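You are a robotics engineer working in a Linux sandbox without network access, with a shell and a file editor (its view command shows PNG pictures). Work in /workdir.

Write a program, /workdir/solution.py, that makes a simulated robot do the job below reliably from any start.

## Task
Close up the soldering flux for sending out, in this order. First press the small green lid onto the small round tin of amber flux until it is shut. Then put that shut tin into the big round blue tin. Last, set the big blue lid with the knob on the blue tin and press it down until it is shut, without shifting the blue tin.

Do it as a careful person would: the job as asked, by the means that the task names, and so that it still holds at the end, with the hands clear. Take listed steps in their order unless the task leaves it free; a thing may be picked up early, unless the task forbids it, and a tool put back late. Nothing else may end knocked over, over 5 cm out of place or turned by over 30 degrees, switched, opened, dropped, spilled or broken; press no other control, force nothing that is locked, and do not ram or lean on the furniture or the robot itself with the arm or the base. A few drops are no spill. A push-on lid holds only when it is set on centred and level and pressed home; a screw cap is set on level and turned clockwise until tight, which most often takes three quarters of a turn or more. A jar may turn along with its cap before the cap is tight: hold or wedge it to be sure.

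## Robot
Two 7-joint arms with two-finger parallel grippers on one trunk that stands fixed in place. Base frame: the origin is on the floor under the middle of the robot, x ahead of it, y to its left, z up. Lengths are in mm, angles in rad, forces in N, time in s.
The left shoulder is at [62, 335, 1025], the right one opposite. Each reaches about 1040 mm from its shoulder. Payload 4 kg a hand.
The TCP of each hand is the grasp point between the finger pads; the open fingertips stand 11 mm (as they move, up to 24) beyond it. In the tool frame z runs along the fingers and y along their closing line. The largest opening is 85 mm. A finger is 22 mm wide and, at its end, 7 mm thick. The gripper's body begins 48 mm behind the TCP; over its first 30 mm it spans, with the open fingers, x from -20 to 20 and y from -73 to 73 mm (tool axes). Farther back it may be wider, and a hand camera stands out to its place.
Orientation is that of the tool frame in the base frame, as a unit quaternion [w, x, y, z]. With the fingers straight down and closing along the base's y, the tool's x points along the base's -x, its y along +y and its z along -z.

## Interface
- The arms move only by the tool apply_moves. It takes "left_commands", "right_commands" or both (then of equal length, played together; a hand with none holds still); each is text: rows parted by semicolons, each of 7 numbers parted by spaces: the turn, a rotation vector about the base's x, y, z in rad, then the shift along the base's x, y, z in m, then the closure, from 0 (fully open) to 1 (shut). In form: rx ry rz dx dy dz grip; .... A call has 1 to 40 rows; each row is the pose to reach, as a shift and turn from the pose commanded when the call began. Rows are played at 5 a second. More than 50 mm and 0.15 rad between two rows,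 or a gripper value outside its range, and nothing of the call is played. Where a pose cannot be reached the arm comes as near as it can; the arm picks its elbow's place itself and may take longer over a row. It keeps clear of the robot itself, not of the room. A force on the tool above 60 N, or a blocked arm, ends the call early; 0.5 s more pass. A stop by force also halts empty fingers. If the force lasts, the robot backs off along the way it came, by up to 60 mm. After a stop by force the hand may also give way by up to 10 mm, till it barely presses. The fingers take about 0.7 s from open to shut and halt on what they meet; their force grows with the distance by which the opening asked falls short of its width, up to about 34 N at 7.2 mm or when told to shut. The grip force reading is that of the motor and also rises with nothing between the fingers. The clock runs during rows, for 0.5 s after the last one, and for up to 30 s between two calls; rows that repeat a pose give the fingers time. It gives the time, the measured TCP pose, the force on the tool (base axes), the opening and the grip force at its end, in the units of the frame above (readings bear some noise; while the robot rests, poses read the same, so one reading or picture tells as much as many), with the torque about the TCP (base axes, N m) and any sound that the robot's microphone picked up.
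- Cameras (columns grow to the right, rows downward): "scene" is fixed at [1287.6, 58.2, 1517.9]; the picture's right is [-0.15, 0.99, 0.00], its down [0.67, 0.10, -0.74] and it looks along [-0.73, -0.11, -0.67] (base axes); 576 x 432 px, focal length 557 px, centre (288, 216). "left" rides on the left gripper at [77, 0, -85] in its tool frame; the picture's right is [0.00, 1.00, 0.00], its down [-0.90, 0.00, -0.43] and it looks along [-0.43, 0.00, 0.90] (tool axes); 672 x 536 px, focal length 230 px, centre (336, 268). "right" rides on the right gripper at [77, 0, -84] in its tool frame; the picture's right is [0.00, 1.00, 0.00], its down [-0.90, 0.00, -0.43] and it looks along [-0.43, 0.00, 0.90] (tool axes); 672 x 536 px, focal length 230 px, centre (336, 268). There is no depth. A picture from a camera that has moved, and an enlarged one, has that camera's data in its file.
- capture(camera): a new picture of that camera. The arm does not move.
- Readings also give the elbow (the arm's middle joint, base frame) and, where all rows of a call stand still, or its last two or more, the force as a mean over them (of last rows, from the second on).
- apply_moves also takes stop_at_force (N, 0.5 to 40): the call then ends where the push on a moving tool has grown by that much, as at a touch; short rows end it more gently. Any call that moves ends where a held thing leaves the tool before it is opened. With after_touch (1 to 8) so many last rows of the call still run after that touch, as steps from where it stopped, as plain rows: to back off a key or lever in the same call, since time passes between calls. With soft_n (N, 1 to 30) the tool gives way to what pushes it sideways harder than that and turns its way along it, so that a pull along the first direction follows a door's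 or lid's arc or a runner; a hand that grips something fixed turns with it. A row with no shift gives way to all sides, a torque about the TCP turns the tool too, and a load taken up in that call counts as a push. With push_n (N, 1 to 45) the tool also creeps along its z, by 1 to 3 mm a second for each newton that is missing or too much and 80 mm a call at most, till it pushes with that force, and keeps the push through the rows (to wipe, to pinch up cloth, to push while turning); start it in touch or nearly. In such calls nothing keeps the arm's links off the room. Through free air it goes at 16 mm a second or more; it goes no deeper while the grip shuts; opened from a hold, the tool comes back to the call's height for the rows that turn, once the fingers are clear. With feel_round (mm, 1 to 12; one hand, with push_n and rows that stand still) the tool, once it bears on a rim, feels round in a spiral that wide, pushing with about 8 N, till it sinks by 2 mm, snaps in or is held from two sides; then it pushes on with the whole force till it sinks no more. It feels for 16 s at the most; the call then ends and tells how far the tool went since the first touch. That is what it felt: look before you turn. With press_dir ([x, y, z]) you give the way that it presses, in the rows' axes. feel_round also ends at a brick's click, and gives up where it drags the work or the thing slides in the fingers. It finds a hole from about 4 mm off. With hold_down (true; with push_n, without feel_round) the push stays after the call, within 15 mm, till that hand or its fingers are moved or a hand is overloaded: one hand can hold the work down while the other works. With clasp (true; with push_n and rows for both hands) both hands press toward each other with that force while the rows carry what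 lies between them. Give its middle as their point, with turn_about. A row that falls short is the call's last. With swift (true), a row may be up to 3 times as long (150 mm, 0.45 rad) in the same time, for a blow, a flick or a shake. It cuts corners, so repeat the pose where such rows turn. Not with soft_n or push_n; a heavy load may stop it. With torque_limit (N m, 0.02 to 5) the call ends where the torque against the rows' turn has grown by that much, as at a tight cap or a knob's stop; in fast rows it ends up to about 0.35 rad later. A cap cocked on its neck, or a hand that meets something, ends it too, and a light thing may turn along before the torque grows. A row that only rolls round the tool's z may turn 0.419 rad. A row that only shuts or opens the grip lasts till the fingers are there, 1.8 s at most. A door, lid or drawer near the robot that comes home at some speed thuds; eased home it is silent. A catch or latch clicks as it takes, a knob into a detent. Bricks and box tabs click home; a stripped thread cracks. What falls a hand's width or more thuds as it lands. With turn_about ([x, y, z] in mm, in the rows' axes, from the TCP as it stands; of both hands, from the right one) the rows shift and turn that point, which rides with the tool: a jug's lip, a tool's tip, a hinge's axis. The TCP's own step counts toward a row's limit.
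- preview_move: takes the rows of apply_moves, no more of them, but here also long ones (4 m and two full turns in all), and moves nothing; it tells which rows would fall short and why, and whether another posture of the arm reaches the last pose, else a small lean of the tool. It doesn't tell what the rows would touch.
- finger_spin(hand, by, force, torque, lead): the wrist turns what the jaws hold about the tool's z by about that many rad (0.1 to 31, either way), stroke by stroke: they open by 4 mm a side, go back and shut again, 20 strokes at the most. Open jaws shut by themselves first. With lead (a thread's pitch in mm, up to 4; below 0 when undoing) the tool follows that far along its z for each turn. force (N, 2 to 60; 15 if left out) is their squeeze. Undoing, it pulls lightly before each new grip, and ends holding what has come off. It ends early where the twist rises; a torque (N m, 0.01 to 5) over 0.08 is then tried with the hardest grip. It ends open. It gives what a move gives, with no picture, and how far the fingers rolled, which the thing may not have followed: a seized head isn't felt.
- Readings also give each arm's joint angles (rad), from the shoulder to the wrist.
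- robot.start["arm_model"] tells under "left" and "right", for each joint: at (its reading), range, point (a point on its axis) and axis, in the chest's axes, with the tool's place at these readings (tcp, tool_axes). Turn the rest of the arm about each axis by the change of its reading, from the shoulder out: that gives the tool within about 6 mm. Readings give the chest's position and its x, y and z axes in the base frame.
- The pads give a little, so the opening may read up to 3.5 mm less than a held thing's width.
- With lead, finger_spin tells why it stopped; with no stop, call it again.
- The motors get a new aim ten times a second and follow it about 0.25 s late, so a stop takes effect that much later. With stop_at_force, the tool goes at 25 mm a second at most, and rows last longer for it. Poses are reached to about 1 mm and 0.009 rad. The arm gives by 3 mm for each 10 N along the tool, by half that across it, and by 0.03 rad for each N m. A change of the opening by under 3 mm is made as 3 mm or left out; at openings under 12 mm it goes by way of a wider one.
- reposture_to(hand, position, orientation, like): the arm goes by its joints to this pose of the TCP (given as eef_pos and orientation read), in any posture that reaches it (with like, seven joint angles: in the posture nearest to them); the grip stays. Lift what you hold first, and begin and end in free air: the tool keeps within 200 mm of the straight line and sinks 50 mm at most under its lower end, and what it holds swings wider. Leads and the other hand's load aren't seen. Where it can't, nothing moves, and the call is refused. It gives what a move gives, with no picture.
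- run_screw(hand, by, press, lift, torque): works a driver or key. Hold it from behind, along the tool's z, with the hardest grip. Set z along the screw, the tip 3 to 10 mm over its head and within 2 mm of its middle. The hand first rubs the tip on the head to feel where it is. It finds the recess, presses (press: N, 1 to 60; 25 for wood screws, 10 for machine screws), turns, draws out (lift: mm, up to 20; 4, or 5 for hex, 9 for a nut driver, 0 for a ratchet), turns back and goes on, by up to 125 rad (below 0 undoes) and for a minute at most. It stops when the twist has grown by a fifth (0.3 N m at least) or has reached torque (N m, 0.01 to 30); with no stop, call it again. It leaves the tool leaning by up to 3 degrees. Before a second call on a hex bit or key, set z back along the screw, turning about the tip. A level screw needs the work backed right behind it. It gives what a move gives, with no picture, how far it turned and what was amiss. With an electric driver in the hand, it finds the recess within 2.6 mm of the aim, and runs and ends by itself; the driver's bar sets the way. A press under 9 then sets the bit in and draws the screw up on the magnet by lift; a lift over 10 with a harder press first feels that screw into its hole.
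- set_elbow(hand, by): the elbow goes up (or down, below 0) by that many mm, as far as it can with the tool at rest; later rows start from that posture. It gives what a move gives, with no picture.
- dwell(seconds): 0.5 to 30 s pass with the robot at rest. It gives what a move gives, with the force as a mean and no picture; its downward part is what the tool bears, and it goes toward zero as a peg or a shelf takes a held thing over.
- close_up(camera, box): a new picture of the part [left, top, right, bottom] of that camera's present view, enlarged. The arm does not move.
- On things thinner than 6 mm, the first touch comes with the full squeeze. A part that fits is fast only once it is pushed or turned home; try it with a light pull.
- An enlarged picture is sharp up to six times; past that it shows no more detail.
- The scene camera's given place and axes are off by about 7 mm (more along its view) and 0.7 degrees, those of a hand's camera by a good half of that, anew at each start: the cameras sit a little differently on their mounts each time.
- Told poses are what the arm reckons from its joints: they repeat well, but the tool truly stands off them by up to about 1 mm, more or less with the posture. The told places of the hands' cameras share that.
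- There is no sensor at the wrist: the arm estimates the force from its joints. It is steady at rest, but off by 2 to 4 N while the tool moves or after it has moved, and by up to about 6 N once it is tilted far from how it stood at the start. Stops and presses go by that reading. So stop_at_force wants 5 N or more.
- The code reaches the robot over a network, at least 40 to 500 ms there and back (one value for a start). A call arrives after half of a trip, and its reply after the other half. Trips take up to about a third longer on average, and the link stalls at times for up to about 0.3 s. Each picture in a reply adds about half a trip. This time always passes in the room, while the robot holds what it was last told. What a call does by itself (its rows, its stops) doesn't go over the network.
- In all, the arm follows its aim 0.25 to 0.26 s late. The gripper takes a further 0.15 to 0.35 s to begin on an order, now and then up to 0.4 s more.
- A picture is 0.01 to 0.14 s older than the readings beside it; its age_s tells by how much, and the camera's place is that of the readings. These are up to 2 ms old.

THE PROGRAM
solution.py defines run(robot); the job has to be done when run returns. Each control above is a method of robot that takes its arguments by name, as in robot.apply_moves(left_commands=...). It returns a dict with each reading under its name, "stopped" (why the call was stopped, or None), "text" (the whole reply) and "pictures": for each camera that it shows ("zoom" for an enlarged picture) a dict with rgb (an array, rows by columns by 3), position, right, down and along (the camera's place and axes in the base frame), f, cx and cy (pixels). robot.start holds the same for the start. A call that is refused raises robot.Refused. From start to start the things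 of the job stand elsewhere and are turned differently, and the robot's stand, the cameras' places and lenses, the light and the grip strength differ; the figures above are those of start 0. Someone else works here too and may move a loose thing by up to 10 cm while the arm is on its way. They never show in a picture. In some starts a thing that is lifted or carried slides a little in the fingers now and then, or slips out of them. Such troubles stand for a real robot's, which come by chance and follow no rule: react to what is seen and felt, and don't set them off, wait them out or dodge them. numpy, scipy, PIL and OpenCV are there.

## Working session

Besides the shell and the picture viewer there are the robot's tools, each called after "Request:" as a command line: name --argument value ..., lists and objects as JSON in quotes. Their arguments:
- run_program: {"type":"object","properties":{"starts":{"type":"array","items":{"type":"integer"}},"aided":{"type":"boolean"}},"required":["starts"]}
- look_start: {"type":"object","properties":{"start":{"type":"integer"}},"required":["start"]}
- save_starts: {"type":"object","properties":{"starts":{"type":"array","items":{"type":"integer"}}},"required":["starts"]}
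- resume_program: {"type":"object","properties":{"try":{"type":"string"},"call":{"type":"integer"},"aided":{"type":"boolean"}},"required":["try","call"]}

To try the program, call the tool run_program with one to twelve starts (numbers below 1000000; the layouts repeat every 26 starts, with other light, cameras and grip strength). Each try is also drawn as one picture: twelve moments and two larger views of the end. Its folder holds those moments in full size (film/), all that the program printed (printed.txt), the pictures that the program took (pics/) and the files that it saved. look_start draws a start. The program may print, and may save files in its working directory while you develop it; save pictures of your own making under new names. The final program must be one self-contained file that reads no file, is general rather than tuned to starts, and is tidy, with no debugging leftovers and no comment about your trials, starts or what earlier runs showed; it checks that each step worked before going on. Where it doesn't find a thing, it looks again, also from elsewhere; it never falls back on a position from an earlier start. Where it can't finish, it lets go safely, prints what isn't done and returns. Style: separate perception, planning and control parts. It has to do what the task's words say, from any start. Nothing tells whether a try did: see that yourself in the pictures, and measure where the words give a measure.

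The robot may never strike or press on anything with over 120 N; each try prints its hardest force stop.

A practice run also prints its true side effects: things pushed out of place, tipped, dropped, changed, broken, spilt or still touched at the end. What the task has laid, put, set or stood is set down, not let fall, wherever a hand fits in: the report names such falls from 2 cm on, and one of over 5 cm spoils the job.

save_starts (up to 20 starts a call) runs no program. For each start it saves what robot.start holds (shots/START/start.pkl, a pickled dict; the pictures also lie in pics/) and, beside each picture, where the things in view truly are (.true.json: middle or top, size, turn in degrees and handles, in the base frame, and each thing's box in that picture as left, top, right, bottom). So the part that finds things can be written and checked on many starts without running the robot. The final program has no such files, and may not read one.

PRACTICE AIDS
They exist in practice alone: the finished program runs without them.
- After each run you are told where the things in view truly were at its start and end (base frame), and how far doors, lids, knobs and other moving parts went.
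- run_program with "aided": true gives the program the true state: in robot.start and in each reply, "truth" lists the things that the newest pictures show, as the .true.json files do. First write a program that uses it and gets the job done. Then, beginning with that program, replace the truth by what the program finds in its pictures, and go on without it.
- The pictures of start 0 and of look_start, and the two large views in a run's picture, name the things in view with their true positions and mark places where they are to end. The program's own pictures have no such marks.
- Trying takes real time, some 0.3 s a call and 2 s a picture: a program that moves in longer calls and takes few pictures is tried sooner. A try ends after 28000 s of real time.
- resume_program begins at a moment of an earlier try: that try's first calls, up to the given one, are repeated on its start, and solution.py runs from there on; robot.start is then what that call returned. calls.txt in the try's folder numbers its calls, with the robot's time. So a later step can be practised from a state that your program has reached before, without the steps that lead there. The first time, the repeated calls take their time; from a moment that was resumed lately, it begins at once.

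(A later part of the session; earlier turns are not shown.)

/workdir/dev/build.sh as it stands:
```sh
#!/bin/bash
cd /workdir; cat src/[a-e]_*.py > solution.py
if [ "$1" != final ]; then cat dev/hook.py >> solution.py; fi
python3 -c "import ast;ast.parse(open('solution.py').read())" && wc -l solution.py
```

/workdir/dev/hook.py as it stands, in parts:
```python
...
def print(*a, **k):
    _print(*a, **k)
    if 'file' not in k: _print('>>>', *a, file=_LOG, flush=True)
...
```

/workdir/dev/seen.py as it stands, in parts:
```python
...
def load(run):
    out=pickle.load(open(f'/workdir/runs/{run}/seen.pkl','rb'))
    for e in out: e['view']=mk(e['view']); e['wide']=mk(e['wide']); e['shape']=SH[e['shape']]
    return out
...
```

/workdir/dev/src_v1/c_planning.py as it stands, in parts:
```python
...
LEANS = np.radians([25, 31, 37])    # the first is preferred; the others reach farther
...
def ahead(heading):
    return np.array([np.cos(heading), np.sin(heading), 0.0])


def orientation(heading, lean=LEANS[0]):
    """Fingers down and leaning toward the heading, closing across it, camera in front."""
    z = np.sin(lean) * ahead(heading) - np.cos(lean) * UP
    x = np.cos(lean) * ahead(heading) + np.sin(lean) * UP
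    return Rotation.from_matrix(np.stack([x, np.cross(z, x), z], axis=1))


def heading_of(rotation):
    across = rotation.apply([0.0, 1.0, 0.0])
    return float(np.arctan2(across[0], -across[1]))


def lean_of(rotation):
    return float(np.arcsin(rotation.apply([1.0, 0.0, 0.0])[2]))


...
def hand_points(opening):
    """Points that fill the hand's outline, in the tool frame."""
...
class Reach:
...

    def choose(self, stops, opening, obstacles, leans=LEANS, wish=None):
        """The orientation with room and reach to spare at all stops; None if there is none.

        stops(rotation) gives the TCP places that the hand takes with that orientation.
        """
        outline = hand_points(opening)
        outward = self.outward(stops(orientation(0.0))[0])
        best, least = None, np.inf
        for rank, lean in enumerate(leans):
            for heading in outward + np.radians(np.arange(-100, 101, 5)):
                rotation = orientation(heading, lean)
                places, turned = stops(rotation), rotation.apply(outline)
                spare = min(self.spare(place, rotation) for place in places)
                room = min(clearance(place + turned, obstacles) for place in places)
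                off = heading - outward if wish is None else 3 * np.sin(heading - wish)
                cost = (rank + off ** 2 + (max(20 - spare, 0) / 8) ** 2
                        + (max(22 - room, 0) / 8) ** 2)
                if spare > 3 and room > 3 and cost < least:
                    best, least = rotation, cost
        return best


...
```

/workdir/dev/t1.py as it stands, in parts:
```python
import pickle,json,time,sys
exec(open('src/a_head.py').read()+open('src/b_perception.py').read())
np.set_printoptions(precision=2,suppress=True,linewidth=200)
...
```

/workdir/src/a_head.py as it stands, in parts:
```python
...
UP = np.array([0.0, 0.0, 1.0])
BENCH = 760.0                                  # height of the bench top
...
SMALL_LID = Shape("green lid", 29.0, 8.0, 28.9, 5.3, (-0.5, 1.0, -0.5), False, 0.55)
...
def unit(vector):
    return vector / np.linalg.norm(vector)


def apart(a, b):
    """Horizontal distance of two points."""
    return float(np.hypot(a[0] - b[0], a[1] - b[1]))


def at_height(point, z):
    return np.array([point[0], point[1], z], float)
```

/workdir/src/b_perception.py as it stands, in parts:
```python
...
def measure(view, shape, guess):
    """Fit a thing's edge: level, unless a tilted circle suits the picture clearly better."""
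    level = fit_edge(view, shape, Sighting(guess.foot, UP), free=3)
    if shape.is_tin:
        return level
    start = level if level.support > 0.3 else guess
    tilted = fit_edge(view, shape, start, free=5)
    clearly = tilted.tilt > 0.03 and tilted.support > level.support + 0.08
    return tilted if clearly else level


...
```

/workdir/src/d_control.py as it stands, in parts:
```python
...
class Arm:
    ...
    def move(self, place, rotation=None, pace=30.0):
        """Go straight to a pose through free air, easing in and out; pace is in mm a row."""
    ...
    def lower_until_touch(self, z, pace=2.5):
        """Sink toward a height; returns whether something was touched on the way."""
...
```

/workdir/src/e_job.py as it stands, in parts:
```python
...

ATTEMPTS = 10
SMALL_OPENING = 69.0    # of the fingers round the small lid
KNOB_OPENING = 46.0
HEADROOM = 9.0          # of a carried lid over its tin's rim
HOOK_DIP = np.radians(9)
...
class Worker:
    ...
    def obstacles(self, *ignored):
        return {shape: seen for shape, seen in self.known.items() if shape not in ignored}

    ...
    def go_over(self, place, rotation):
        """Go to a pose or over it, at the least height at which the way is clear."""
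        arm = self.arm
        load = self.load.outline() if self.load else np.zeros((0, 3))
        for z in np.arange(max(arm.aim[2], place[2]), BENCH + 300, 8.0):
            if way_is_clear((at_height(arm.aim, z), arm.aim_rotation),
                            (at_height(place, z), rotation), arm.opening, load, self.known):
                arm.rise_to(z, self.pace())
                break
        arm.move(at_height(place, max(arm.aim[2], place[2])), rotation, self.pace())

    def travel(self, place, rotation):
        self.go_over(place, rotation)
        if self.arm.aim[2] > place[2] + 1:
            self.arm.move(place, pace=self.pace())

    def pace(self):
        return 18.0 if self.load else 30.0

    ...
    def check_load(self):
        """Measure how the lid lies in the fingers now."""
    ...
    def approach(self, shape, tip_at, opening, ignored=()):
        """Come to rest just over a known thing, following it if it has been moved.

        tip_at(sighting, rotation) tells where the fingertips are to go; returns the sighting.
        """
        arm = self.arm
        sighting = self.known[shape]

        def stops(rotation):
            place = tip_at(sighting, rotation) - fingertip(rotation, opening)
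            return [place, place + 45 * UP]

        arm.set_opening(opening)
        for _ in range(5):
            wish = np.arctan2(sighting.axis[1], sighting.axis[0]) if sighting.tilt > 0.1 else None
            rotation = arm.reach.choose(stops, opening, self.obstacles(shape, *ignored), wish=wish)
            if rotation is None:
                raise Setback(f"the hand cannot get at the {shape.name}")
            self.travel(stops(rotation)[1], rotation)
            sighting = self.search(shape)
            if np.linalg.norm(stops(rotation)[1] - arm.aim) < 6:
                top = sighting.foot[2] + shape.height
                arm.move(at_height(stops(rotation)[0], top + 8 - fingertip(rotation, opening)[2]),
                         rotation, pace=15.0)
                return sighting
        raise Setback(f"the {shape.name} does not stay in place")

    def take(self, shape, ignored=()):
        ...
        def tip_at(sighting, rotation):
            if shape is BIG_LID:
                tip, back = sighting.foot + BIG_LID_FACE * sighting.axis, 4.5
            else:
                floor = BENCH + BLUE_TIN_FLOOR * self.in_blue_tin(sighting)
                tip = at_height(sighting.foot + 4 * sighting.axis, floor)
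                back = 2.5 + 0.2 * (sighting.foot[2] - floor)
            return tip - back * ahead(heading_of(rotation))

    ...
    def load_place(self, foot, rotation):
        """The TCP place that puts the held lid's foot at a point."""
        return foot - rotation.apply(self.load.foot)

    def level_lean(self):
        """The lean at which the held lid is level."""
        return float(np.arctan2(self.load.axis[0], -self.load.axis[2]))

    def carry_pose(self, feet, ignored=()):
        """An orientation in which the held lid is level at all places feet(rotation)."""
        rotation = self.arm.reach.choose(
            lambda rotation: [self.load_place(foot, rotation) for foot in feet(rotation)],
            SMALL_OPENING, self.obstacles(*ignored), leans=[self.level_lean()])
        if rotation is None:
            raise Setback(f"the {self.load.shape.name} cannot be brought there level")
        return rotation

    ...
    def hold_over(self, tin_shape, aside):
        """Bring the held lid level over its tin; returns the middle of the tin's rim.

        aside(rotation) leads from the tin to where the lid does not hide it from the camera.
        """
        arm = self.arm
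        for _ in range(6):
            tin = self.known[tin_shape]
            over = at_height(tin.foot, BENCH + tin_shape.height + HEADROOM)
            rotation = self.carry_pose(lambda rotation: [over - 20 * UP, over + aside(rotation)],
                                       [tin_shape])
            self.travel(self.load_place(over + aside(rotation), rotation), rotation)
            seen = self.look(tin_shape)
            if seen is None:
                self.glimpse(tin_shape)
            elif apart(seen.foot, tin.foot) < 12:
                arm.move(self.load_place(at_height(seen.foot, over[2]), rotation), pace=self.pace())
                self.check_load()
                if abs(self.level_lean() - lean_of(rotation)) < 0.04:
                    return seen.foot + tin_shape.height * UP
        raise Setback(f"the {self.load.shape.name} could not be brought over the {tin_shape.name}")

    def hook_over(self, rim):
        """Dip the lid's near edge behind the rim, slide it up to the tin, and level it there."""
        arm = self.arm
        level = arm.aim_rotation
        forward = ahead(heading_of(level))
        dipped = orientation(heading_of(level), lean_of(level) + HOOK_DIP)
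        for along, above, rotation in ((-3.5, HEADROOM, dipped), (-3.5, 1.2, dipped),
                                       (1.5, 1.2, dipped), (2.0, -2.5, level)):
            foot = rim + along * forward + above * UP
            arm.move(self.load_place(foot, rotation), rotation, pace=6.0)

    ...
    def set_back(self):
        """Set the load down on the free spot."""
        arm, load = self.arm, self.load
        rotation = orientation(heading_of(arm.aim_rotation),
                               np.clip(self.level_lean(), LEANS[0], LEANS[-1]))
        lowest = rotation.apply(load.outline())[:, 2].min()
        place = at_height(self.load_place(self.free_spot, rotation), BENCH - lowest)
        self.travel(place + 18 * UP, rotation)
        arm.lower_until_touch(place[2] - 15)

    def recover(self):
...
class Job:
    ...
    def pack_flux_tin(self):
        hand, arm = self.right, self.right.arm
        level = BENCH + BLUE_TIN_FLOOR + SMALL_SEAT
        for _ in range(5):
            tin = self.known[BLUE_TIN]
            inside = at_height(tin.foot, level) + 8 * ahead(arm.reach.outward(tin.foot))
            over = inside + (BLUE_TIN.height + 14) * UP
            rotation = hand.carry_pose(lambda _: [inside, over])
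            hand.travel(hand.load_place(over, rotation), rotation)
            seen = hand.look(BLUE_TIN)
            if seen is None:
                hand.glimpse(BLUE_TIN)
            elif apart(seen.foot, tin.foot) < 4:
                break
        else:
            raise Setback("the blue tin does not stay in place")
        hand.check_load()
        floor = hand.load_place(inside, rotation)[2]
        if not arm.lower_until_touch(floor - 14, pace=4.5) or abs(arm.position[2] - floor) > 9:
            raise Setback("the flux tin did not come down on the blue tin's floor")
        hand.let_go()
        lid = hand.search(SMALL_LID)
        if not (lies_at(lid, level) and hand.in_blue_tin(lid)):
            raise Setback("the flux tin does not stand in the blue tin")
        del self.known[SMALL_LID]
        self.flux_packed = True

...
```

```bash
cd /workdir; ls runs | tail -30; cat dev/lg.sh dev/sum.py dev/slide.py dev/seen.py dev/tilt.py; dev/lg.sh 014_start26 | cut -c1-200 | tail -120
```

```text
003_start0
004_start0
005_start0
006_start0
007_start0
008_start0
009_start0
010_start1
010_start2
010_start3
010_start4
010_start5
010_start7
011_start1
011_start5
012_start4
013_start1
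013_start10
013_start11
013_start12
013_start2
013_start6
013_start8
013_start9
014_start26
014_start27
014_start29
014_start30
014_start33
014_start36
#!/bin/bash
# usage: lg.sh run [from] [to]
sed -e 's/ j \[[^]]*\]//' -e 's/shut_flux_tin/SF/; s/pack_flux_tin/PF/; s/shut_blue_tin/SB/; s/lower_until_touch/lower/; s/  */ /g' runs/$1/log.txt | grep -v "move<line_up\|move<calibrate\|move<travel<[a-z_]* [rl] [^\x27]*$\|move<get_ready\|set_opening\|rise_to\|move<hover\|move<move\|move<withdraw" | cut -c1-170 | sed -n "${2:-1},${3:-400}p"
import sys,re,glob
for d in sorted(glob.glob('runs/%s_*'%sys.argv[1]),key=lambda s:int(s.split('start')[1])):
    out=[]
    for l in open(d+'/log.txt'):
        m=re.match(r'#(\d+) t\d+ (\S+) . \[(.*?)\] F \[(.*?)\] w (\S+) j \[(.*?)\] (\S*) ?(.*)',l)
        if m:
            n,who,p,F,w,j,push,ex=m.groups(); z=float(p.split(',')[2])
            if who.startswith('lower_until_touch<set_on'): out.append('seat%.1f'%z)
            ex=ex.replace("'touch'",'').strip('[], ')
            if ex: out.append('#%s %s%s:%s'%(n,who.split('<')[0],push,ex.replace("'heard: ","'")[:90]))
        elif l.startswith('>>>'): out.append(l.strip()[3:70])
        elif 'lined' in l: out.append(l.strip()[12:])
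        elif 'heard in' in l: out.append(l.strip())
        elif 'NONE' in l: out.append('NONE')
        elif 'see' in l:
            m=re.search(r'err \[(.*?)\] truetilt (\d+)',l); t=re.search(r'tilt (\S+) sup',l)
            if m:
                e=[float(x) for x in m.group(1).split()]
                if max(map(abs,e))>2.5 or float(t.group(1))>0 or int(m.group(2))>2: out.append('<<'+re.sub(' +',' ',l.strip())[4:]+'>>')
    print(d[5:],' | '.join(out))
import sys,re,glob
for pat in sys.argv[1:]:
  for d in sorted(glob.glob('runs/%s_*'%pat),key=lambda s:int(s.split('start')[1])):
    out=[];z=None;z0=None
    for l in open(d+'/log.txt'):
        m=re.match(r'#(\d+) t(\d+) (\S+) . \[(.*?)\]',l)
        if m:
            z=float(m.group(4).split(',')[2]); t=int(m.group(2))
            if 'left the tool' in l: out.append('DROP@%ds'%(t-t0))
        m=re.search(r'see check_load<(\w+)\S* (\w+) lid \[(.*?)\].*truetilt (\d+)',l)
        if m:
            rel=float(m.group(3).split()[2])-z
            if m.group(1)=='take': z0=rel; t0=t; out.append('| '+m.group(2)[0]+':')
            else: out.append('%.1f'%(rel-z0)+('/%s°'%m.group(4) if int(m.group(4)) else ''))
    print(d[5:],' '.join(out))
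import pickle, sys, numpy as np, cv2
sys.path.insert(0,'/workdir')
exec(''.join(open('/workdir/src/'+f).read() for f in ('a_head.py','b_perception.py','c_planning.py')))
np.set_printoptions(precision=2, suppress=True, linewidth=200)
SH={s.name:s for s in (SMALL_LID,FLUX_TIN,BIG_LID,BLUE_TIN)}
def mk(d):
    v=View.__new__(View); v.__dict__.update(d); return v
def load(run):
    out=pickle.load(open(f'/workdir/runs/{run}/seen.pkl','rb'))
    for e in out: e['view']=mk(e['view']); e['wide']=mk(e['wide']); e['shape']=SH[e['shape']]
    return out
def sheet(imgs,path,cols=3,w=560):
    imgs=[cv2.resize(i,(w,int(w*0.8)),interpolation=cv2.INTER_AREA) for i in imgs]
    while len(imgs)%cols: imgs.append(np.zeros_like(imgs[0]))
    cv2.imwrite(path,np.vstack([np.hstack(imgs[i:i+cols]) for i in range(0,len(imgs),cols)])[...,::-1])
exec(open('/workdir/dev/seen.py').read())
import glob
for d in sys.argv[1:]:
  for r in sorted(glob.glob(f'/workdir/runs/{d}*')):
    out=[]
    for e in load(r.split('/')[-1]):
        if e['shape'] is BIG_LID and e['who'].startswith('check_load'):
            lv=fit_edge(e['view'],BIG_LID,Sighting(e['guess'][0],UP),3); t=fit_edge(e['view'],BIG_LID,lv,5)
            out.append('%s %.2f/%.2f T%s'%(np.degrees(t.axis[:2]).round(1),lv.support,t.support,e['true']['tilt']))
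    print(r[-11:],' | '.join(out[-3:]))
#37 t74 move<hold_over<set_on r [690.3, -240.9, 809.0] F [0.6, -2.1, -2.0] w 58.0 
 see check_load<hold_over<set_on green lid [ 690.21 -240.55 786.62] tilt 0.0 sup 0.99 err [0.21 0.45 0.62] truetilt 0
#40 t77 move<hook_over<set_on r [684.4, -243.3, 809.3] F [0.4, -0.2, -2.1] w 58.0 
#41 t79 move<hook_over<set_on r [684.1, -243.8, 801.2] F [0.9, -0.1, -1.5] w 58.0 
#42 t80 move<hook_over<set_on r [688.3, -241.1, 801.7] F [1.2, -1.3, -1.7] w 58.0 
#43 t83 move<hook_over<set_on r [691.6, -239.8, 798.9] F [1.7, -0.7, -0.9] w 58.0 
#44 t85 lower<set_on<SF r [691.4, -239.9, 798.7] F [1.5, -1.5, -0.8] w 58.0 ['touch']
#49 t94 move<go_over<travel r [691.4, -239.5, 852.7] F [0.3, -1.2, -1.1] w 0.0 
 see look<search<approach green lid [ 691.72 -239.34 775.23] tilt 0.0 sup 0.69 err [-0.28 0.66 -0.77] truetilt 6
#52 t96 move<approach<press_home r [691.0, -239.1, 817.3] F [0.9, -1.0, 0.0] w 0.0 
#53 t98 lower<press_home<SF r [691.5, -238.5, 808.0] F [0.6, -0.6, 0.1] w 0.0 ['touch']
#54 t100 push<press<press_home r [691.5, -238.8, 807.5] F [-0.2, 0.0, 9.9] w 0.0 10 
#55 t102 push<press<press_home r [691.1, -238.6, 806.8] F [-1.1, -0.5, 18.2] w 0.0 17 
#56 t104 push<press<press_home r [690.7, -238.8, 805.8] F [0.4, 0.5, 24.1] w 0.0 24 ['heard: snap']
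#57 t106 push<press<press_home r [690.7, -238.9, 806.7] F [0.9, -0.3, 1.8] w 0.0 2 
#58 t108 press<press_home<SF r [690.1, -238.6, 816.0] F [0.1, -1.2, -2.5] w 0.0 
 see look<search<lift_flux_tin green lid [ 692.6 -239.38 772.31] tilt 0.0 sup 0.73 err [0.6 0.62 0.31] truetilt 0
#63 t114 move<go_over<travel r [690.3, -240.8, 852.9] F [0.8, -0.1, -1.6] w 69.6 
#64 t116 move<travel<approach r [690.3, -240.4, 824.9] F [0.3, -0.9, -0.9] w 69.6 
 see look<search<approach green lid [ 692.84 -239.34 772.66] tilt 0.0 sup 1.00 err [0.84 0.66 0.66] truetilt 0
#67 t118 move<approach<take r [690.5, -240.1, 808.1] F [1.0, -1.0, -0.7] w 69.6 
#68 t122 lower<take<lift_flux_tin r [691.0, -240.2, 779.5] F [0.3, -1.2, 1.0] w 69.9 ['touch']
#69 t123 move<take<lift_flux_tin r [690.4, -240.4, 782.0] F [1.1, -0.9, -1.1] w 69.6 
 see check_load<take<lift_flux_tin green lid [ 692.38 -238.91 772.48] tilt 0.0 sup 0.94 err [0.38 1.09 0.48] truetilt 0
#74 t128 move<go_over<lift_flux_tin r [649.4, -258.7, 796.2] F [0.2, -0.7, -1.6] w 58.0 
#77 t136 move<go_over<travel r [716.2, -62.1, 885.3] F [1.3, -1.4, -2.0] w 58.0 
 see look<PF blue tin [711.29 -63.38 759.98] tilt 0.0 sup 0.57 err [0.29 0.62 0.48] truetilt 0
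 see check_load<PF green lid [718.3 -61.03 875.3 ] tilt 0.0 sup 0.89 err [0.3 0.97 0.3 ] truetilt 0
#82 t142 lower<PF r [716.7, -61.1, 786.5] F [0.6, -1.0, -1.7] w 58.0 ['touch']
 see look<search<PF green lid [718.34 -60.26 775.75] tilt 0.0 sup 1.00 err [ 0.34 0.74 -0.25] truetilt 0
#87 t148 recover r [716.2, -62.0, 831.5] F [-0.5, -0.8, -3.3] w 69.6 
 mount (array([ 0.2 , -0.47, -0.12]), array([-1.76, -1.6 , 2.93]))
 see look<search<SB blue lid [740.18 251.47 758.83] tilt 0.0 sup 1.00 err [ 0.18 1.47 -1.17] truetilt 0
 see look<search<SB blue tin [711.15 -62.19 759.04] tilt 0.0 sup 0.90 err [ 0.15 1.81 -0.46] truetilt 0
#105 t186 move<go_over<travel l [736.7, 252.0, 919.7] F [-1.5, 0.0, -0.5] w 46.4 
#106 t188 move<travel<approach l [736.5, 252.2, 845.6] F [-1.5, -1.1, 0.6] w 46.4 
 see look<search<approach blue lid [739.5 251.4 759.37] tilt 0.0 sup 0.85 err [-0.5 1.4 -0.63] truetilt 0
#109 t190 move<approach<take l [735.7, 252.1, 825.2] F [-1.4, -0.4, 0.9] w 46.4 
#110 t193 lower<take<SB l [735.5, 252.2, 801.7] F [-1.6, -0.1, 1.5] w 46.4 ['touch']
#111 t194 move<take<SB l [735.8, 252.3, 803.9] F [-1.0, -0.3, -0.2] w 46.4 
 see check_load<take<SB blue lid [739.68 252.18 759.66] tilt 0.0 sup 0.69 err [-0.32 1.18 -0.34] truetilt 0
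>>> Setback: the left hand was stopped on its way (stopped in row 6 (left hand): the held thing left the tool; the commanded pose is now the measured one).
#116 t200 recover l [735.5, 251.9, 858.8] F [-2.6, -0.4, 0.3] w 10.4 
 see look<search<SB blue lid [740.52 253.1 758.67] tilt 0.0 sup 0.85 err [-0.48 1.1 -1.33] truetilt 0
 see look<search<SB blue tin [711.46 -62.58 759.18] tilt 0.0 sup 0.89 err [ 0.46 1.42 -0.32] truetilt 0
#125 t214 move<go_over<travel l [736.4, 253.7, 919.9] F [-0.6, -1.7, 0.0] w 46.4 
#126 t216 move<travel<approach l [736.8, 253.8, 846.1] F [-1.0, -0.3, 0.2] w 46.4 
 see look<search<approach blue lid [740.35 253.09 759.18] tilt 0.0 sup 0.77 err [-0.65 1.09 -0.82] truetilt 0
#129 t218 move<approach<take l [736.2, 253.4, 825.2] F [-0.4, 0.4, 0.2] w 46.4 
#130 t222 lower<take<SB l [737.0, 253.0, 801.8] F [-0.9, 0.4, 1.5] w 46.4 ['touch']
#131 t223 move<take<SB l [736.7, 253.4, 804.1] F [-0.2, 0.2, 0.4] w 46.4 
 see check_load<take<SB blue lid [740.41 253.83 759.61] tilt 0.0 sup 0.69 err [-0.59 0.83 -0.39] truetilt 0
>>> Setback: the left hand was stopped on its way (stopped in row 8 (left hand): the held thing left the tool; the commanded pose is now the measured one).
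#136 t228 recover l [737.0, 253.4, 881.5] F [-0.9, -1.2, -0.2] w 10.4 
 see look<search<SB blue lid [740.37 252.86 758.76] tilt 0.0 sup 0.84 err [ 0.37 1.86 -1.24] truetilt 0
 see look<search<SB blue tin [711.13 -62.29 759.1 ] tilt 0.0 sup 0.88 err [ 0.13 1.71 -0.4 ] truetilt 0
#144 t242 move<go_over<travel l [736.7, 253.0, 920.1] F [-2.0, -0.9, 0.9] w 46.4 
#145 t244 move<travel<approach l [736.3, 253.7, 845.6] F [-0.8, -0.8, -0.2] w 46.4 
 see look<search<approach blue lid [740.13 253.13 759.34] tilt 0.0 sup 0.85 err [ 0.13 2.13 -0.66] truetilt 0
#148 t246 move<approach<take l [736.0, 253.4, 825.6] F [-1.3, 0.1, -0.3] w 46.4 
#149 t249 lower<take<SB l [736.6, 253.4, 801.9] F [-1.6, -0.5, 1.3] w 46.4 ['touch']
#150 t250 move<take<SB l [736.9, 253.4, 803.9] F [-1.1, -0.4, 0.1] w 46.4 
 see check_load<take<SB blue lid [740.22 254.03 759.61] tilt 0.0 sup 0.69 err [-0.78 1.03 -0.39] truetilt 0
>>> Setback: the left hand was stopped on its way (stopped in row 6 (left hand): the held thing left the tool; the commanded pose is now the measured one).
#155 t255 recover l [736.7, 253.7, 859.8] F [-2.8, -0.9, 0.1] w 10.4 
 see look<search<SB blue lid [727.63 255.68 758.9 ] tilt 0.0 sup 0.82 err [-0.37 1.68 -1.1 ] truetilt 0
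 see look<search<SB blue tin [711.19 -62.36 758.75] tilt 0.0 sup 0.88 err [ 0.19 1.64 -0.75] truetilt 0
#164 t270 move<go_over<travel l [723.5, 256.0, 920.0] F [-0.6, -0.1, -0.2] w 46.4 
#165 t272 move<travel<approach l [723.7, 256.6, 846.1] F [-2.1, -1.1, 0.0] w 46.4 
 see look<search<approach blue lid [727.4 255.91 759.07] tilt 0.0 sup 0.85 err [-0.6 1.91 -0.93] truetilt 0
#168 t274 move<approach<take l [723.5, 256.6, 825.4] F [-2.4, -0.5, 0.2] w 46.4 
#169 t277 lower<take<SB l [724.0, 256.1, 801.9] F [-1.2, -1.2, 1.7] w 46.4 ['touch']
#170 t278 move<take<SB l [723.9, 256.6, 804.0] F [-1.1, -0.9, 0.7] w 46.4 
 see check_load<take<SB blue lid [727.47 256.94 759.6 ] tilt 0.0 sup 0.69 err [-0.53 1.94 -0.4 ] truetilt 0
>>> Setback: the left hand was stopped on its way (stopped in row 6 (left hand): the held thing left the tool; the commanded pose is now the measured one).
#175 t283 recover l [723.7, 256.0, 862.9] F [-1.8, -0.2, 0.0] w 10.4 
 see look<search<SB blue lid [726.89 257.42 758.74] tilt 0.0 sup 0.85 err [-0.11 1.42 -1.26] truetilt 0
 see look<search<SB blue tin [711.25 -62.45 758.8 ] tilt 0.0 sup 0.89 err [ 0.25 1.55 -0.7 ] truetilt 0
#184 t298 move<go_over<travel l [723.2, 258.0, 919.6] F [-1.0, -0.7, 0.2] w 46.4 
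#185 t300 move<travel<approach l [722.9, 258.1, 845.9] F [-0.9, -0.8, 0.5] w 46.4 
 see look<search<approach blue lid [727.01 257.53 759.24] tilt 0.0 sup 0.83 err [ 0.01 1.53 -0.76] truetilt 0
#188 t302 move<approach<take l [723.3, 257.6, 825.0] F [-1.3, -0.6, 0.7] w 46.4 
#189 t306 lower<take<SB l [723.8, 257.8, 801.8] F [-1.6, 0.5, 0.6] w 46.4 ['touch']
#190 t307 move<take<SB l [722.8, 258.3, 804.2] F [-1.7, -0.1, -0.6] w 46.4 
 see check_load<take<SB blue lid [726.93 258.89 759.62] tilt 0.0 sup 0.69 err [-0.07 0.89 -0.38] truetilt 0
>>> Setback: the left hand was stopped on its way (stopped in row 8 (left hand): the held thing left the tool; the commanded pose is now the measured one).
#195 t312 recover l [723.6, 258.3, 885.7] F [-1.9, -1.3, -0.8] w 10.4 
 see look<search<SB blue lid [725.73 258.59 758.55] tilt 0.0 sup 0.84 err [-0.27 1.59 -1.45] truetilt 0
 see look<search<SB blue tin [711.19 -62.31 759.01] tilt 0.0 sup 0.89 err [ 0.19 1.69 -0.49] truetilt 0
#203 t326 move<go_over<travel l [722.1, 259.0, 920.0] F [-0.8, -2.4, 0.8] w 46.4 
#204 t328 move<travel<approach l [721.8, 258.8, 845.9] F [-2.5, -1.1, 0.4] w 46.4 
 see look<search<approach blue lid [725.54 258.7 759.15] tilt 0.0 sup 0.83 err [-0.46 1.7 -0.85] truetilt 0
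#207 t330 move<approach<take l [722.0, 259.0, 825.4] F [-2.0, -0.5, 0.3] w 46.4 
#208 t334 lower<take<SB l [722.0, 259.2, 801.6] F [-2.3, -1.0, 1.6] w 46.4 ['touch']
#209 t335 move<take<SB l [722.3, 259.2, 804.1] F [-1.5, -1.0, 0.2] w 46.4 
 see check_load<take<SB blue lid [725.56 259.82 759.56] tilt 0.0 sup 0.69 err [-0.44 1.82 -0.44] truetilt 0
#214 t344 move<go_over<travel l [714.4, 78.6, 898.0] F [-1.2, -0.6, -0.5] w 20.9 
 see look<hold_over<set_on blue tin [711.2 -62.73 759.07] tilt 0.0 sup 0.71 err [ 0.2 1.27 -0.43] truetilt 0
#217 t348 move<hold_over<set_on l [708.2, -61.4, 898.1] F [-0.8, 0.7, -0.3] w 20.9 
 see check_load<hold_over<set_on blue lid [708.17 -56.96 847.64] tilt 0.0 sup 0.62 err [ 0.17 4.04 -0.36] truetilt 2
 lined up err [0.07 0.12 0.87]
#225 t359 lower<set_on<SB l [710.5, -67.3, 887.8] F [-1.5, -0.1, 1.1] w 20.9 ['touch']
#227 t364 move<go_over<travel l [717.6, 72.7, 904.3] F [-0.7, -0.4, -1.0] w 20.9 
 see look<hold_over<set_on blue tin [707.69 -69.88 758.78] tilt 0.0 sup 0.70 err [ 0.69 1.12 -0.72] truetilt 0
#230 t368 move<hold_over<set_on l [707.6, -73.8, 904.0] F [-2.1, 0.5, -1.1] w 20.9 
 see check_load<hold_over<set_on blue lid [705.65 -74.28 854.39] tilt 4.9 sup 0.68 err [-1.35 0.72 -0.61] truetilt 5
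 lined up err [-0.44 0.2 -0.69]
#241 t383 lower<set_on<SB l [708.4, -70.5, 881.0] F [-4.2, -2.8, 1.4] w 20.9 ['touch']
#246 t392 move<go_over<travel l [706.0, -70.4, 937.6] F [-1.4, -1.4, 1.0] w 0.0 
 see look<search<approach blue lid [708.3 -68.47 831.17] tilt 0.0 sup 0.72 err [ 0.3 1.53 -0.83] truetilt 0
#249 t394 move<approach<press_home l [707.5, -67.9, 899.3] F [-2.6, 0.3, 1.1] w 0.0 
#250 t397 lower<press_home<SB l [707.5, -68.1, 891.5] F [-2.2, 0.5, 2.0] w 0.0 ['touch']
#251 t399 push<press<press_home l [707.6, -68.1, 891.4] F [-2.3, 0.6, 10.3] w 0.0 10 
#252 t401 push<press<press_home l [707.3, -67.9, 891.3] F [-0.7, -0.5, 17.2] w 0.0 17 
#253 t403 push<press<press_home l [707.2, -67.8, 891.2] F [-3.0, 0.7, 25.0] w 0.0 24 
#254 t404 push<press<press_home l [707.8, -68.2, 891.4] F [-1.7, -0.1, 4.1] w 0.0 2 
#255 t406 press<press_home<SB l [707.5, -68.0, 899.8] F [-1.9, 0.3, -0.2] w 0.0 
 see look<search<SB blue lid [708.3 -68.38 831.21] tilt 0.0 sup 0.72 err [ 0.3 1.62 -0.79] truetilt 0
#259 t410 recover l [707.7, -67.9, 937.9] F [-1.4, -1.4, -0.3] w 0.0 
>>> All three steps are done.
```

```bash
cd /workdir; python3 dev/tilt.py 013 014 2>&1 | cut -c1-200; python3 dev/slide.py 013 014 | cut -c1-250; python3 -c "import scipy,cv2,numpy;print(scipy.__version__,cv2.__version__,numpy.__version__)"; grep -h "left the tool" -B3 runs/010_start[37]/log.txt | cut -c1-140
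```

```text
/013_start1 [-0.1 -0.1] 0.70/0.70 T0 | [ 0.1 -0.6] 0.69/0.70 T0
013_start10 [0.1 0. ] 0.68/0.68 T0 | [-0.4 -0. ] 0.69/0.68 T0
013_start11 [-0.1 -0. ] 0.69/0.68 T0 | [-0.1 -0.1] 0.69/0.69 T0
013_start12 [-0.  -0.1] 0.69/0.69 T0 | [0.5 0.3] 0.68/0.68 T0
/013_start2 [ 0.  -0.1] 0.69/0.69 T0 | [ 0.2 -0.1] 0.69/0.69 T0
/013_start6 [-0.2  0.1] 0.70/0.69 T0 | [ 0.1 -0. ] 0.70/0.70 T0
/013_start8 [0.1 0. ] 0.70/0.70 T0 | [ 0.3 -0.4] 0.70/0.70 T0
/013_start9 [-0.1 -0.1] 0.70/0.70 T0 | [0. 0.] 0.70/0.70 T0
014_start26 [-0.1 -0.1] 0.69/0.69 T0 | [-0.2 -2.2] 0.62/0.68 T2 | [2.8 4. ] 0.50/0.68 T5
014_start27 [ 0.1 -0.1] 0.69/0.68 T0 | [-0.  -0.5] 0.69/0.68 T0
014_start29 [ 0.  -0.2] 0.70/0.70 T0 | [ 0.3 -0.1] 0.70/0.70 T0
014_start30 [-0.1 -0.1] 0.70/0.70 T0 | [-0.  -0.1] 0.70/0.70 T0
014_start33 [ 0.1 -0. ] 0.68/0.68 T0 | [ 0.  -0.1] 0.68/0.68 T0 | [-0.9 -1. ] 0.67/0.68 T1
014_start36 [ 0.2 -0.1] 0.69/0.69 T0 | [ 0.2 -0.1] 0.68/0.69 T0
013_start1 | g: -0.1 | g: -0.0 | b: -0.3
013_start2 | g: -0.0 | g: 0.0 | b: 0.1
013_start6 | g: 0.1 | g: -0.0 | b: -0.1
013_start8 | g: -0.2 | g: 0.6 | b: 0.1
013_start9 | g: -0.0 | g: -0.0 | b: 0.1
013_start10 | g: 0.0 | g: -0.5 | b: -0.1
013_start11 | g: -0.1 | g: 0.2 | b: -0.1
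013_start12 | g: -0.2 | g: 0.4 | b: 0.5
014_start26 | g: 0.1 | g: 0.5 | b: DROP@3s | b: DROP@2s | b: DROP@2s | b: DROP@2s | b: DROP@2s | b: -5.9/2° -5.1/5°
014_start27 | g: 0.1 | g: 0.0 | b: 0.1
014_start29 | g: -0.2 | g: -0.2 | b: -0.1
014_start30 | g: 0.3 | g: -0.2 | b: 0.8
014_start33 | g: -0.2 | g: -0.4 | b: DROP@5s | b: -5.2/1°
014_start36 | g: 0.1 | g: 0.6 | b: -0.1
1.16.1 4.12.0 2.3.5
#261 t478 move<take<shut_blue_tin l [735.8, 300.1, 804.5] F [0.3, 0.1, -1.7] w 46.5 j [1.5, -0.2, 0.4, 0.2]  
#262 t481 set_opening<take<shut_blue_tin l [735.8, 300.2, 804.6] F [0.1, -0.3, -0.1] w 21.1 j [1.5, -0.2, 0.4, 0.2]  
   see check_load<take<shut_blue_tin blue lid [739.46 299.66 759.13] tilt 0.0 sup 0.69 err [-0.54 -0.34 -0.87] truetilt 0
#265 t485 move<rise_to<travel l [735.6, 300.2, 898.3] F [-1.0, -0.2, -3.0] w 10.5 j [1.4, -0.2, 0.6, 0.2]  ['stopped in row 10 (left hand): 
>>> Setback: the left hand was stopped on its way (stopped in row 10 (left hand): the held thing left the tool; the commanded pose is now th
--
#33 t71 set_opening<take<shut_flux_tin r [780.3, -199.2, 781.4] F [-1.0, -2.5, -1.5] w 59.2 j [1.2, -0.1, 0.5, 0.1]  
   see check_load<take<shut_flux_tin green lid [ 779.6  -198.78  759.94] tilt 0.0 sup 1.00 err [-0.4   1.22 -0.06] truetilt 0
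#36 t74 move<rise_to<travel r [780.2, -199.4, 809.1] F [-0.5, 0.2, -1.6] w 59.2 j [1.2, -0.1, 0.5, 0.1]  
#37 t77 move<travel<set_on r [649.6, -204.3, 808.6] F [1.2, -0.1, -1.3] w 46.2 j [1.8, -0.1, 0.2, 0.1]  ['stopped in row 12 (right hand): th
>>> Setback: the right hand was stopped on its way (stopped in row 12 (right hand): the held thing left the tool; the commanded pose is now 
--
#140 t244 set_opening<take<shut_blue_tin l [685.9, 350.2, 804.4] F [-1.2, 0.9, 0.6] w 21.1 j [1.7, -0.2, 0.3, 0.2]  
   see check_load<take<shut_blue_tin blue lid [689.39 350.43 760.3 ] tilt 0.0 sup 0.70 err [-0.61  0.43  0.3 ] truetilt 0
#143 t248 move<rise_to<travel l [685.6, 350.1, 898.4] F [0.7, -1.1, -1.8] w 21.1 j [1.6, -0.2, 0.5, 0.1]  
#144 t249 move<travel<set_on l [685.9, 322.3, 898.6] F [0.9, 1.7, 0.0] w 10.4 j [1.6, -0.2, 0.5, 0.2]  ['stopped in row 5 (left hand): the h
>>> Setback: the left hand was stopped on its way (stopped in row 5 (left hand): the held thing left the tool; the commanded pose is now the
```

```bash
cd /workdir; cp -r src dev/src_v2; python3 - <<'E'
import re
def sub(f,a,b):
    s=open(f).read(); assert s.count(a)==1,(f,a,s.count(a)); open(f,'w').write(s.replace(a,b))
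sub('src/b_perception.py','''    clearly = tilted.tilt > 0.03 and tilted.support > level.support + 0.08
''','''    margin = 0.08 if shape is SMALL_LID else 0.0
    clearly = tilted.tilt * shape.radius > 1.0 and tilted.support >= level.support + margin
''')
sub('src/c_planning.py','''def lean_of(rotation):
    return float(np.arcsin(rotation.apply([1.0, 0.0, 0.0])[2]))
''','''def levelled(rotation, axis):
    """The nearest orientation in which an axis of the tool frame points straight up."""
    told = rotation.apply(axis)
    across = np.cross(told, UP)
    angle = np.arctan2(np.linalg.norm(across), told[2])
    return Rotation.from_rotvec(across / np.sinc(angle / np.pi)) * rotation
''')
sub('src/c_planning.py','''    def choose(self, stops, opening, obstacles, leans=LEANS, wish=None):
        """The orientation with room and reach to spare at all stops; None if there is none.

        stops(rotation) gives the TCP places that the hand takes with that orientation.
        """
        outline = hand_points(opening)
        outward = self.outward(stops(orientation(0.0))[0])
        best, least = None, np.inf
        for rank, lean in enumerate(leans):
            for heading in outward + np.radians(np.arange(-100, 101, 5)):
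                rotation = orientation(heading, lean)
''','''    def choose(self, stops, opening, obstacles, postures, wish=None):
        """The orientation with room and reach to spare at all stops; None if there is none.

        It is one of the postures, turned about the vertical; stops(rotation) gives the TCP
        places that the hand takes with it.
        """
        outline = hand_points(opening)
        outward = self.outward(stops(postures[0])[0])
        best, least = None, np.inf
        for rank, posture in enumerate(postures):
            for heading in outward + np.radians(np.arange(-100, 101, 5)):
                rotation = Rotation.from_rotvec(heading * UP) * posture
''')
J='src/e_job.py'
sub(J,'ATTEMPTS = 10','ATTEMPTS = 25')
sub(J,'HEADROOM = 9.0 ','HEADROOM = 22.0')
sub(J,'''            rotation = arm.reach.choose(stops, opening, self.obstacles(shape, *ignored), wish=wish)
''','''            rotation = arm.reach.choose(stops, opening, self.obstacles(shape, *ignored),
                                        [orientation(0.0, lean) for lean in LEANS], wish)
''')
sub(J,'sighting.axis, 4.5','sighting.axis, 2.5')
sub(J,'''    def level_lean(self):
        """The lean at which the held lid is level."""
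        return float(np.arctan2(self.load.axis[0], -self.load.axis[2]))
''','''    def load_is_level(self):
        """Measure the held lid, and tell whether its edge is level to within 1.5 mm."""
        self.check_load()
        slope = np.hypot(*self.arm.aim_rotation.apply(self.load.axis)[:2])
        return slope * self.load.shape.radius < 1.5
''')
sub(J,'''            SMALL_OPENING, self.obstacles(*ignored), leans=[self.level_lean()])
''','''            SMALL_OPENING, self.obstacles(*ignored), [levelled(orientation(0.0), self.load.axis)])
''')
sub(J,'''            elif apart(seen.foot, tin.foot) < 12:
                arm.move(self.load_place(at_height(seen.foot, over[2]), rotation), pace=self.pace())
                self.check_load()
                if abs(self.level_lean() - lean_of(rotation)) < 0.04:
''','''            elif apart(seen.foot, tin.foot) < 12:
                arm.move(self.load_place(at_height(seen.foot, over[2]), rotation), pace=self.pace())
                if self.load_is_level():
''')
sub(J,'''        dipped = orientation(heading_of(level), lean_of(level) + HOOK_DIP)
        for along, above, rotation in ((-3.5, HEADROOM, dipped), (-3.5, 1.2, dipped),
''','''        dipped = Rotation.from_rotvec(HOOK_DIP * np.cross(forward, UP)) * level
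        for along, above, rotation in ((-3.5, 9.0, dipped), (-3.5, 1.2, dipped),
''')
sub(J,'''        rotation = orientation(heading_of(arm.aim_rotation),
                               np.clip(self.level_lean(), LEANS[0], LEANS[-1]))
        lowest = rotation.apply(load.outline())[:, 2].min()
        place = at_height(self.load_place(self.free_spot, rotation), BENCH - lowest)
        self.travel(place + 18 * UP, rotation)
        arm.lower_until_touch(place[2] - 15)
''','''        foot = self.free_spot + load.below * UP
        rotation = self.carry_pose(lambda _: [foot])
        place = self.load_place(foot, rotation)
        self.travel(place + HEADROOM * UP, rotation)
        arm.lower_until_touch(place[2] - 15)
''')
sub(J,'(z, self.pace())\n                break','(z, self.pace())\n                break')
E
python3 - <<'E'
import numpy as np
exec(open('/workdir/dev/seen.py').read())
h=0.4; lv=orientation(h); f=ahead(h)
d=Rotation.from_rotvec(np.radians(9)*np.cross(f,UP))*lv
print((d*orientation(h,LEANS[0]+np.radians(9)).inv()).magnitude())
a=unit(np.array([.5,.1,-.8])); print(levelled(orientation(0),a).apply(a))
E
dev/build.sh
```

```text
1.342366642991887e-16
[0. 0. 1.]
1151 solution.py
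```

```bash
cd /workdir; sed -i 's/over = inside + (BLUE_TIN.height + 14) \* UP/over = inside + (BLUE_TIN.height + HEADROOM) * UP/' src/e_job.py; dev/build.sh
```

```text
1151 solution.py
```

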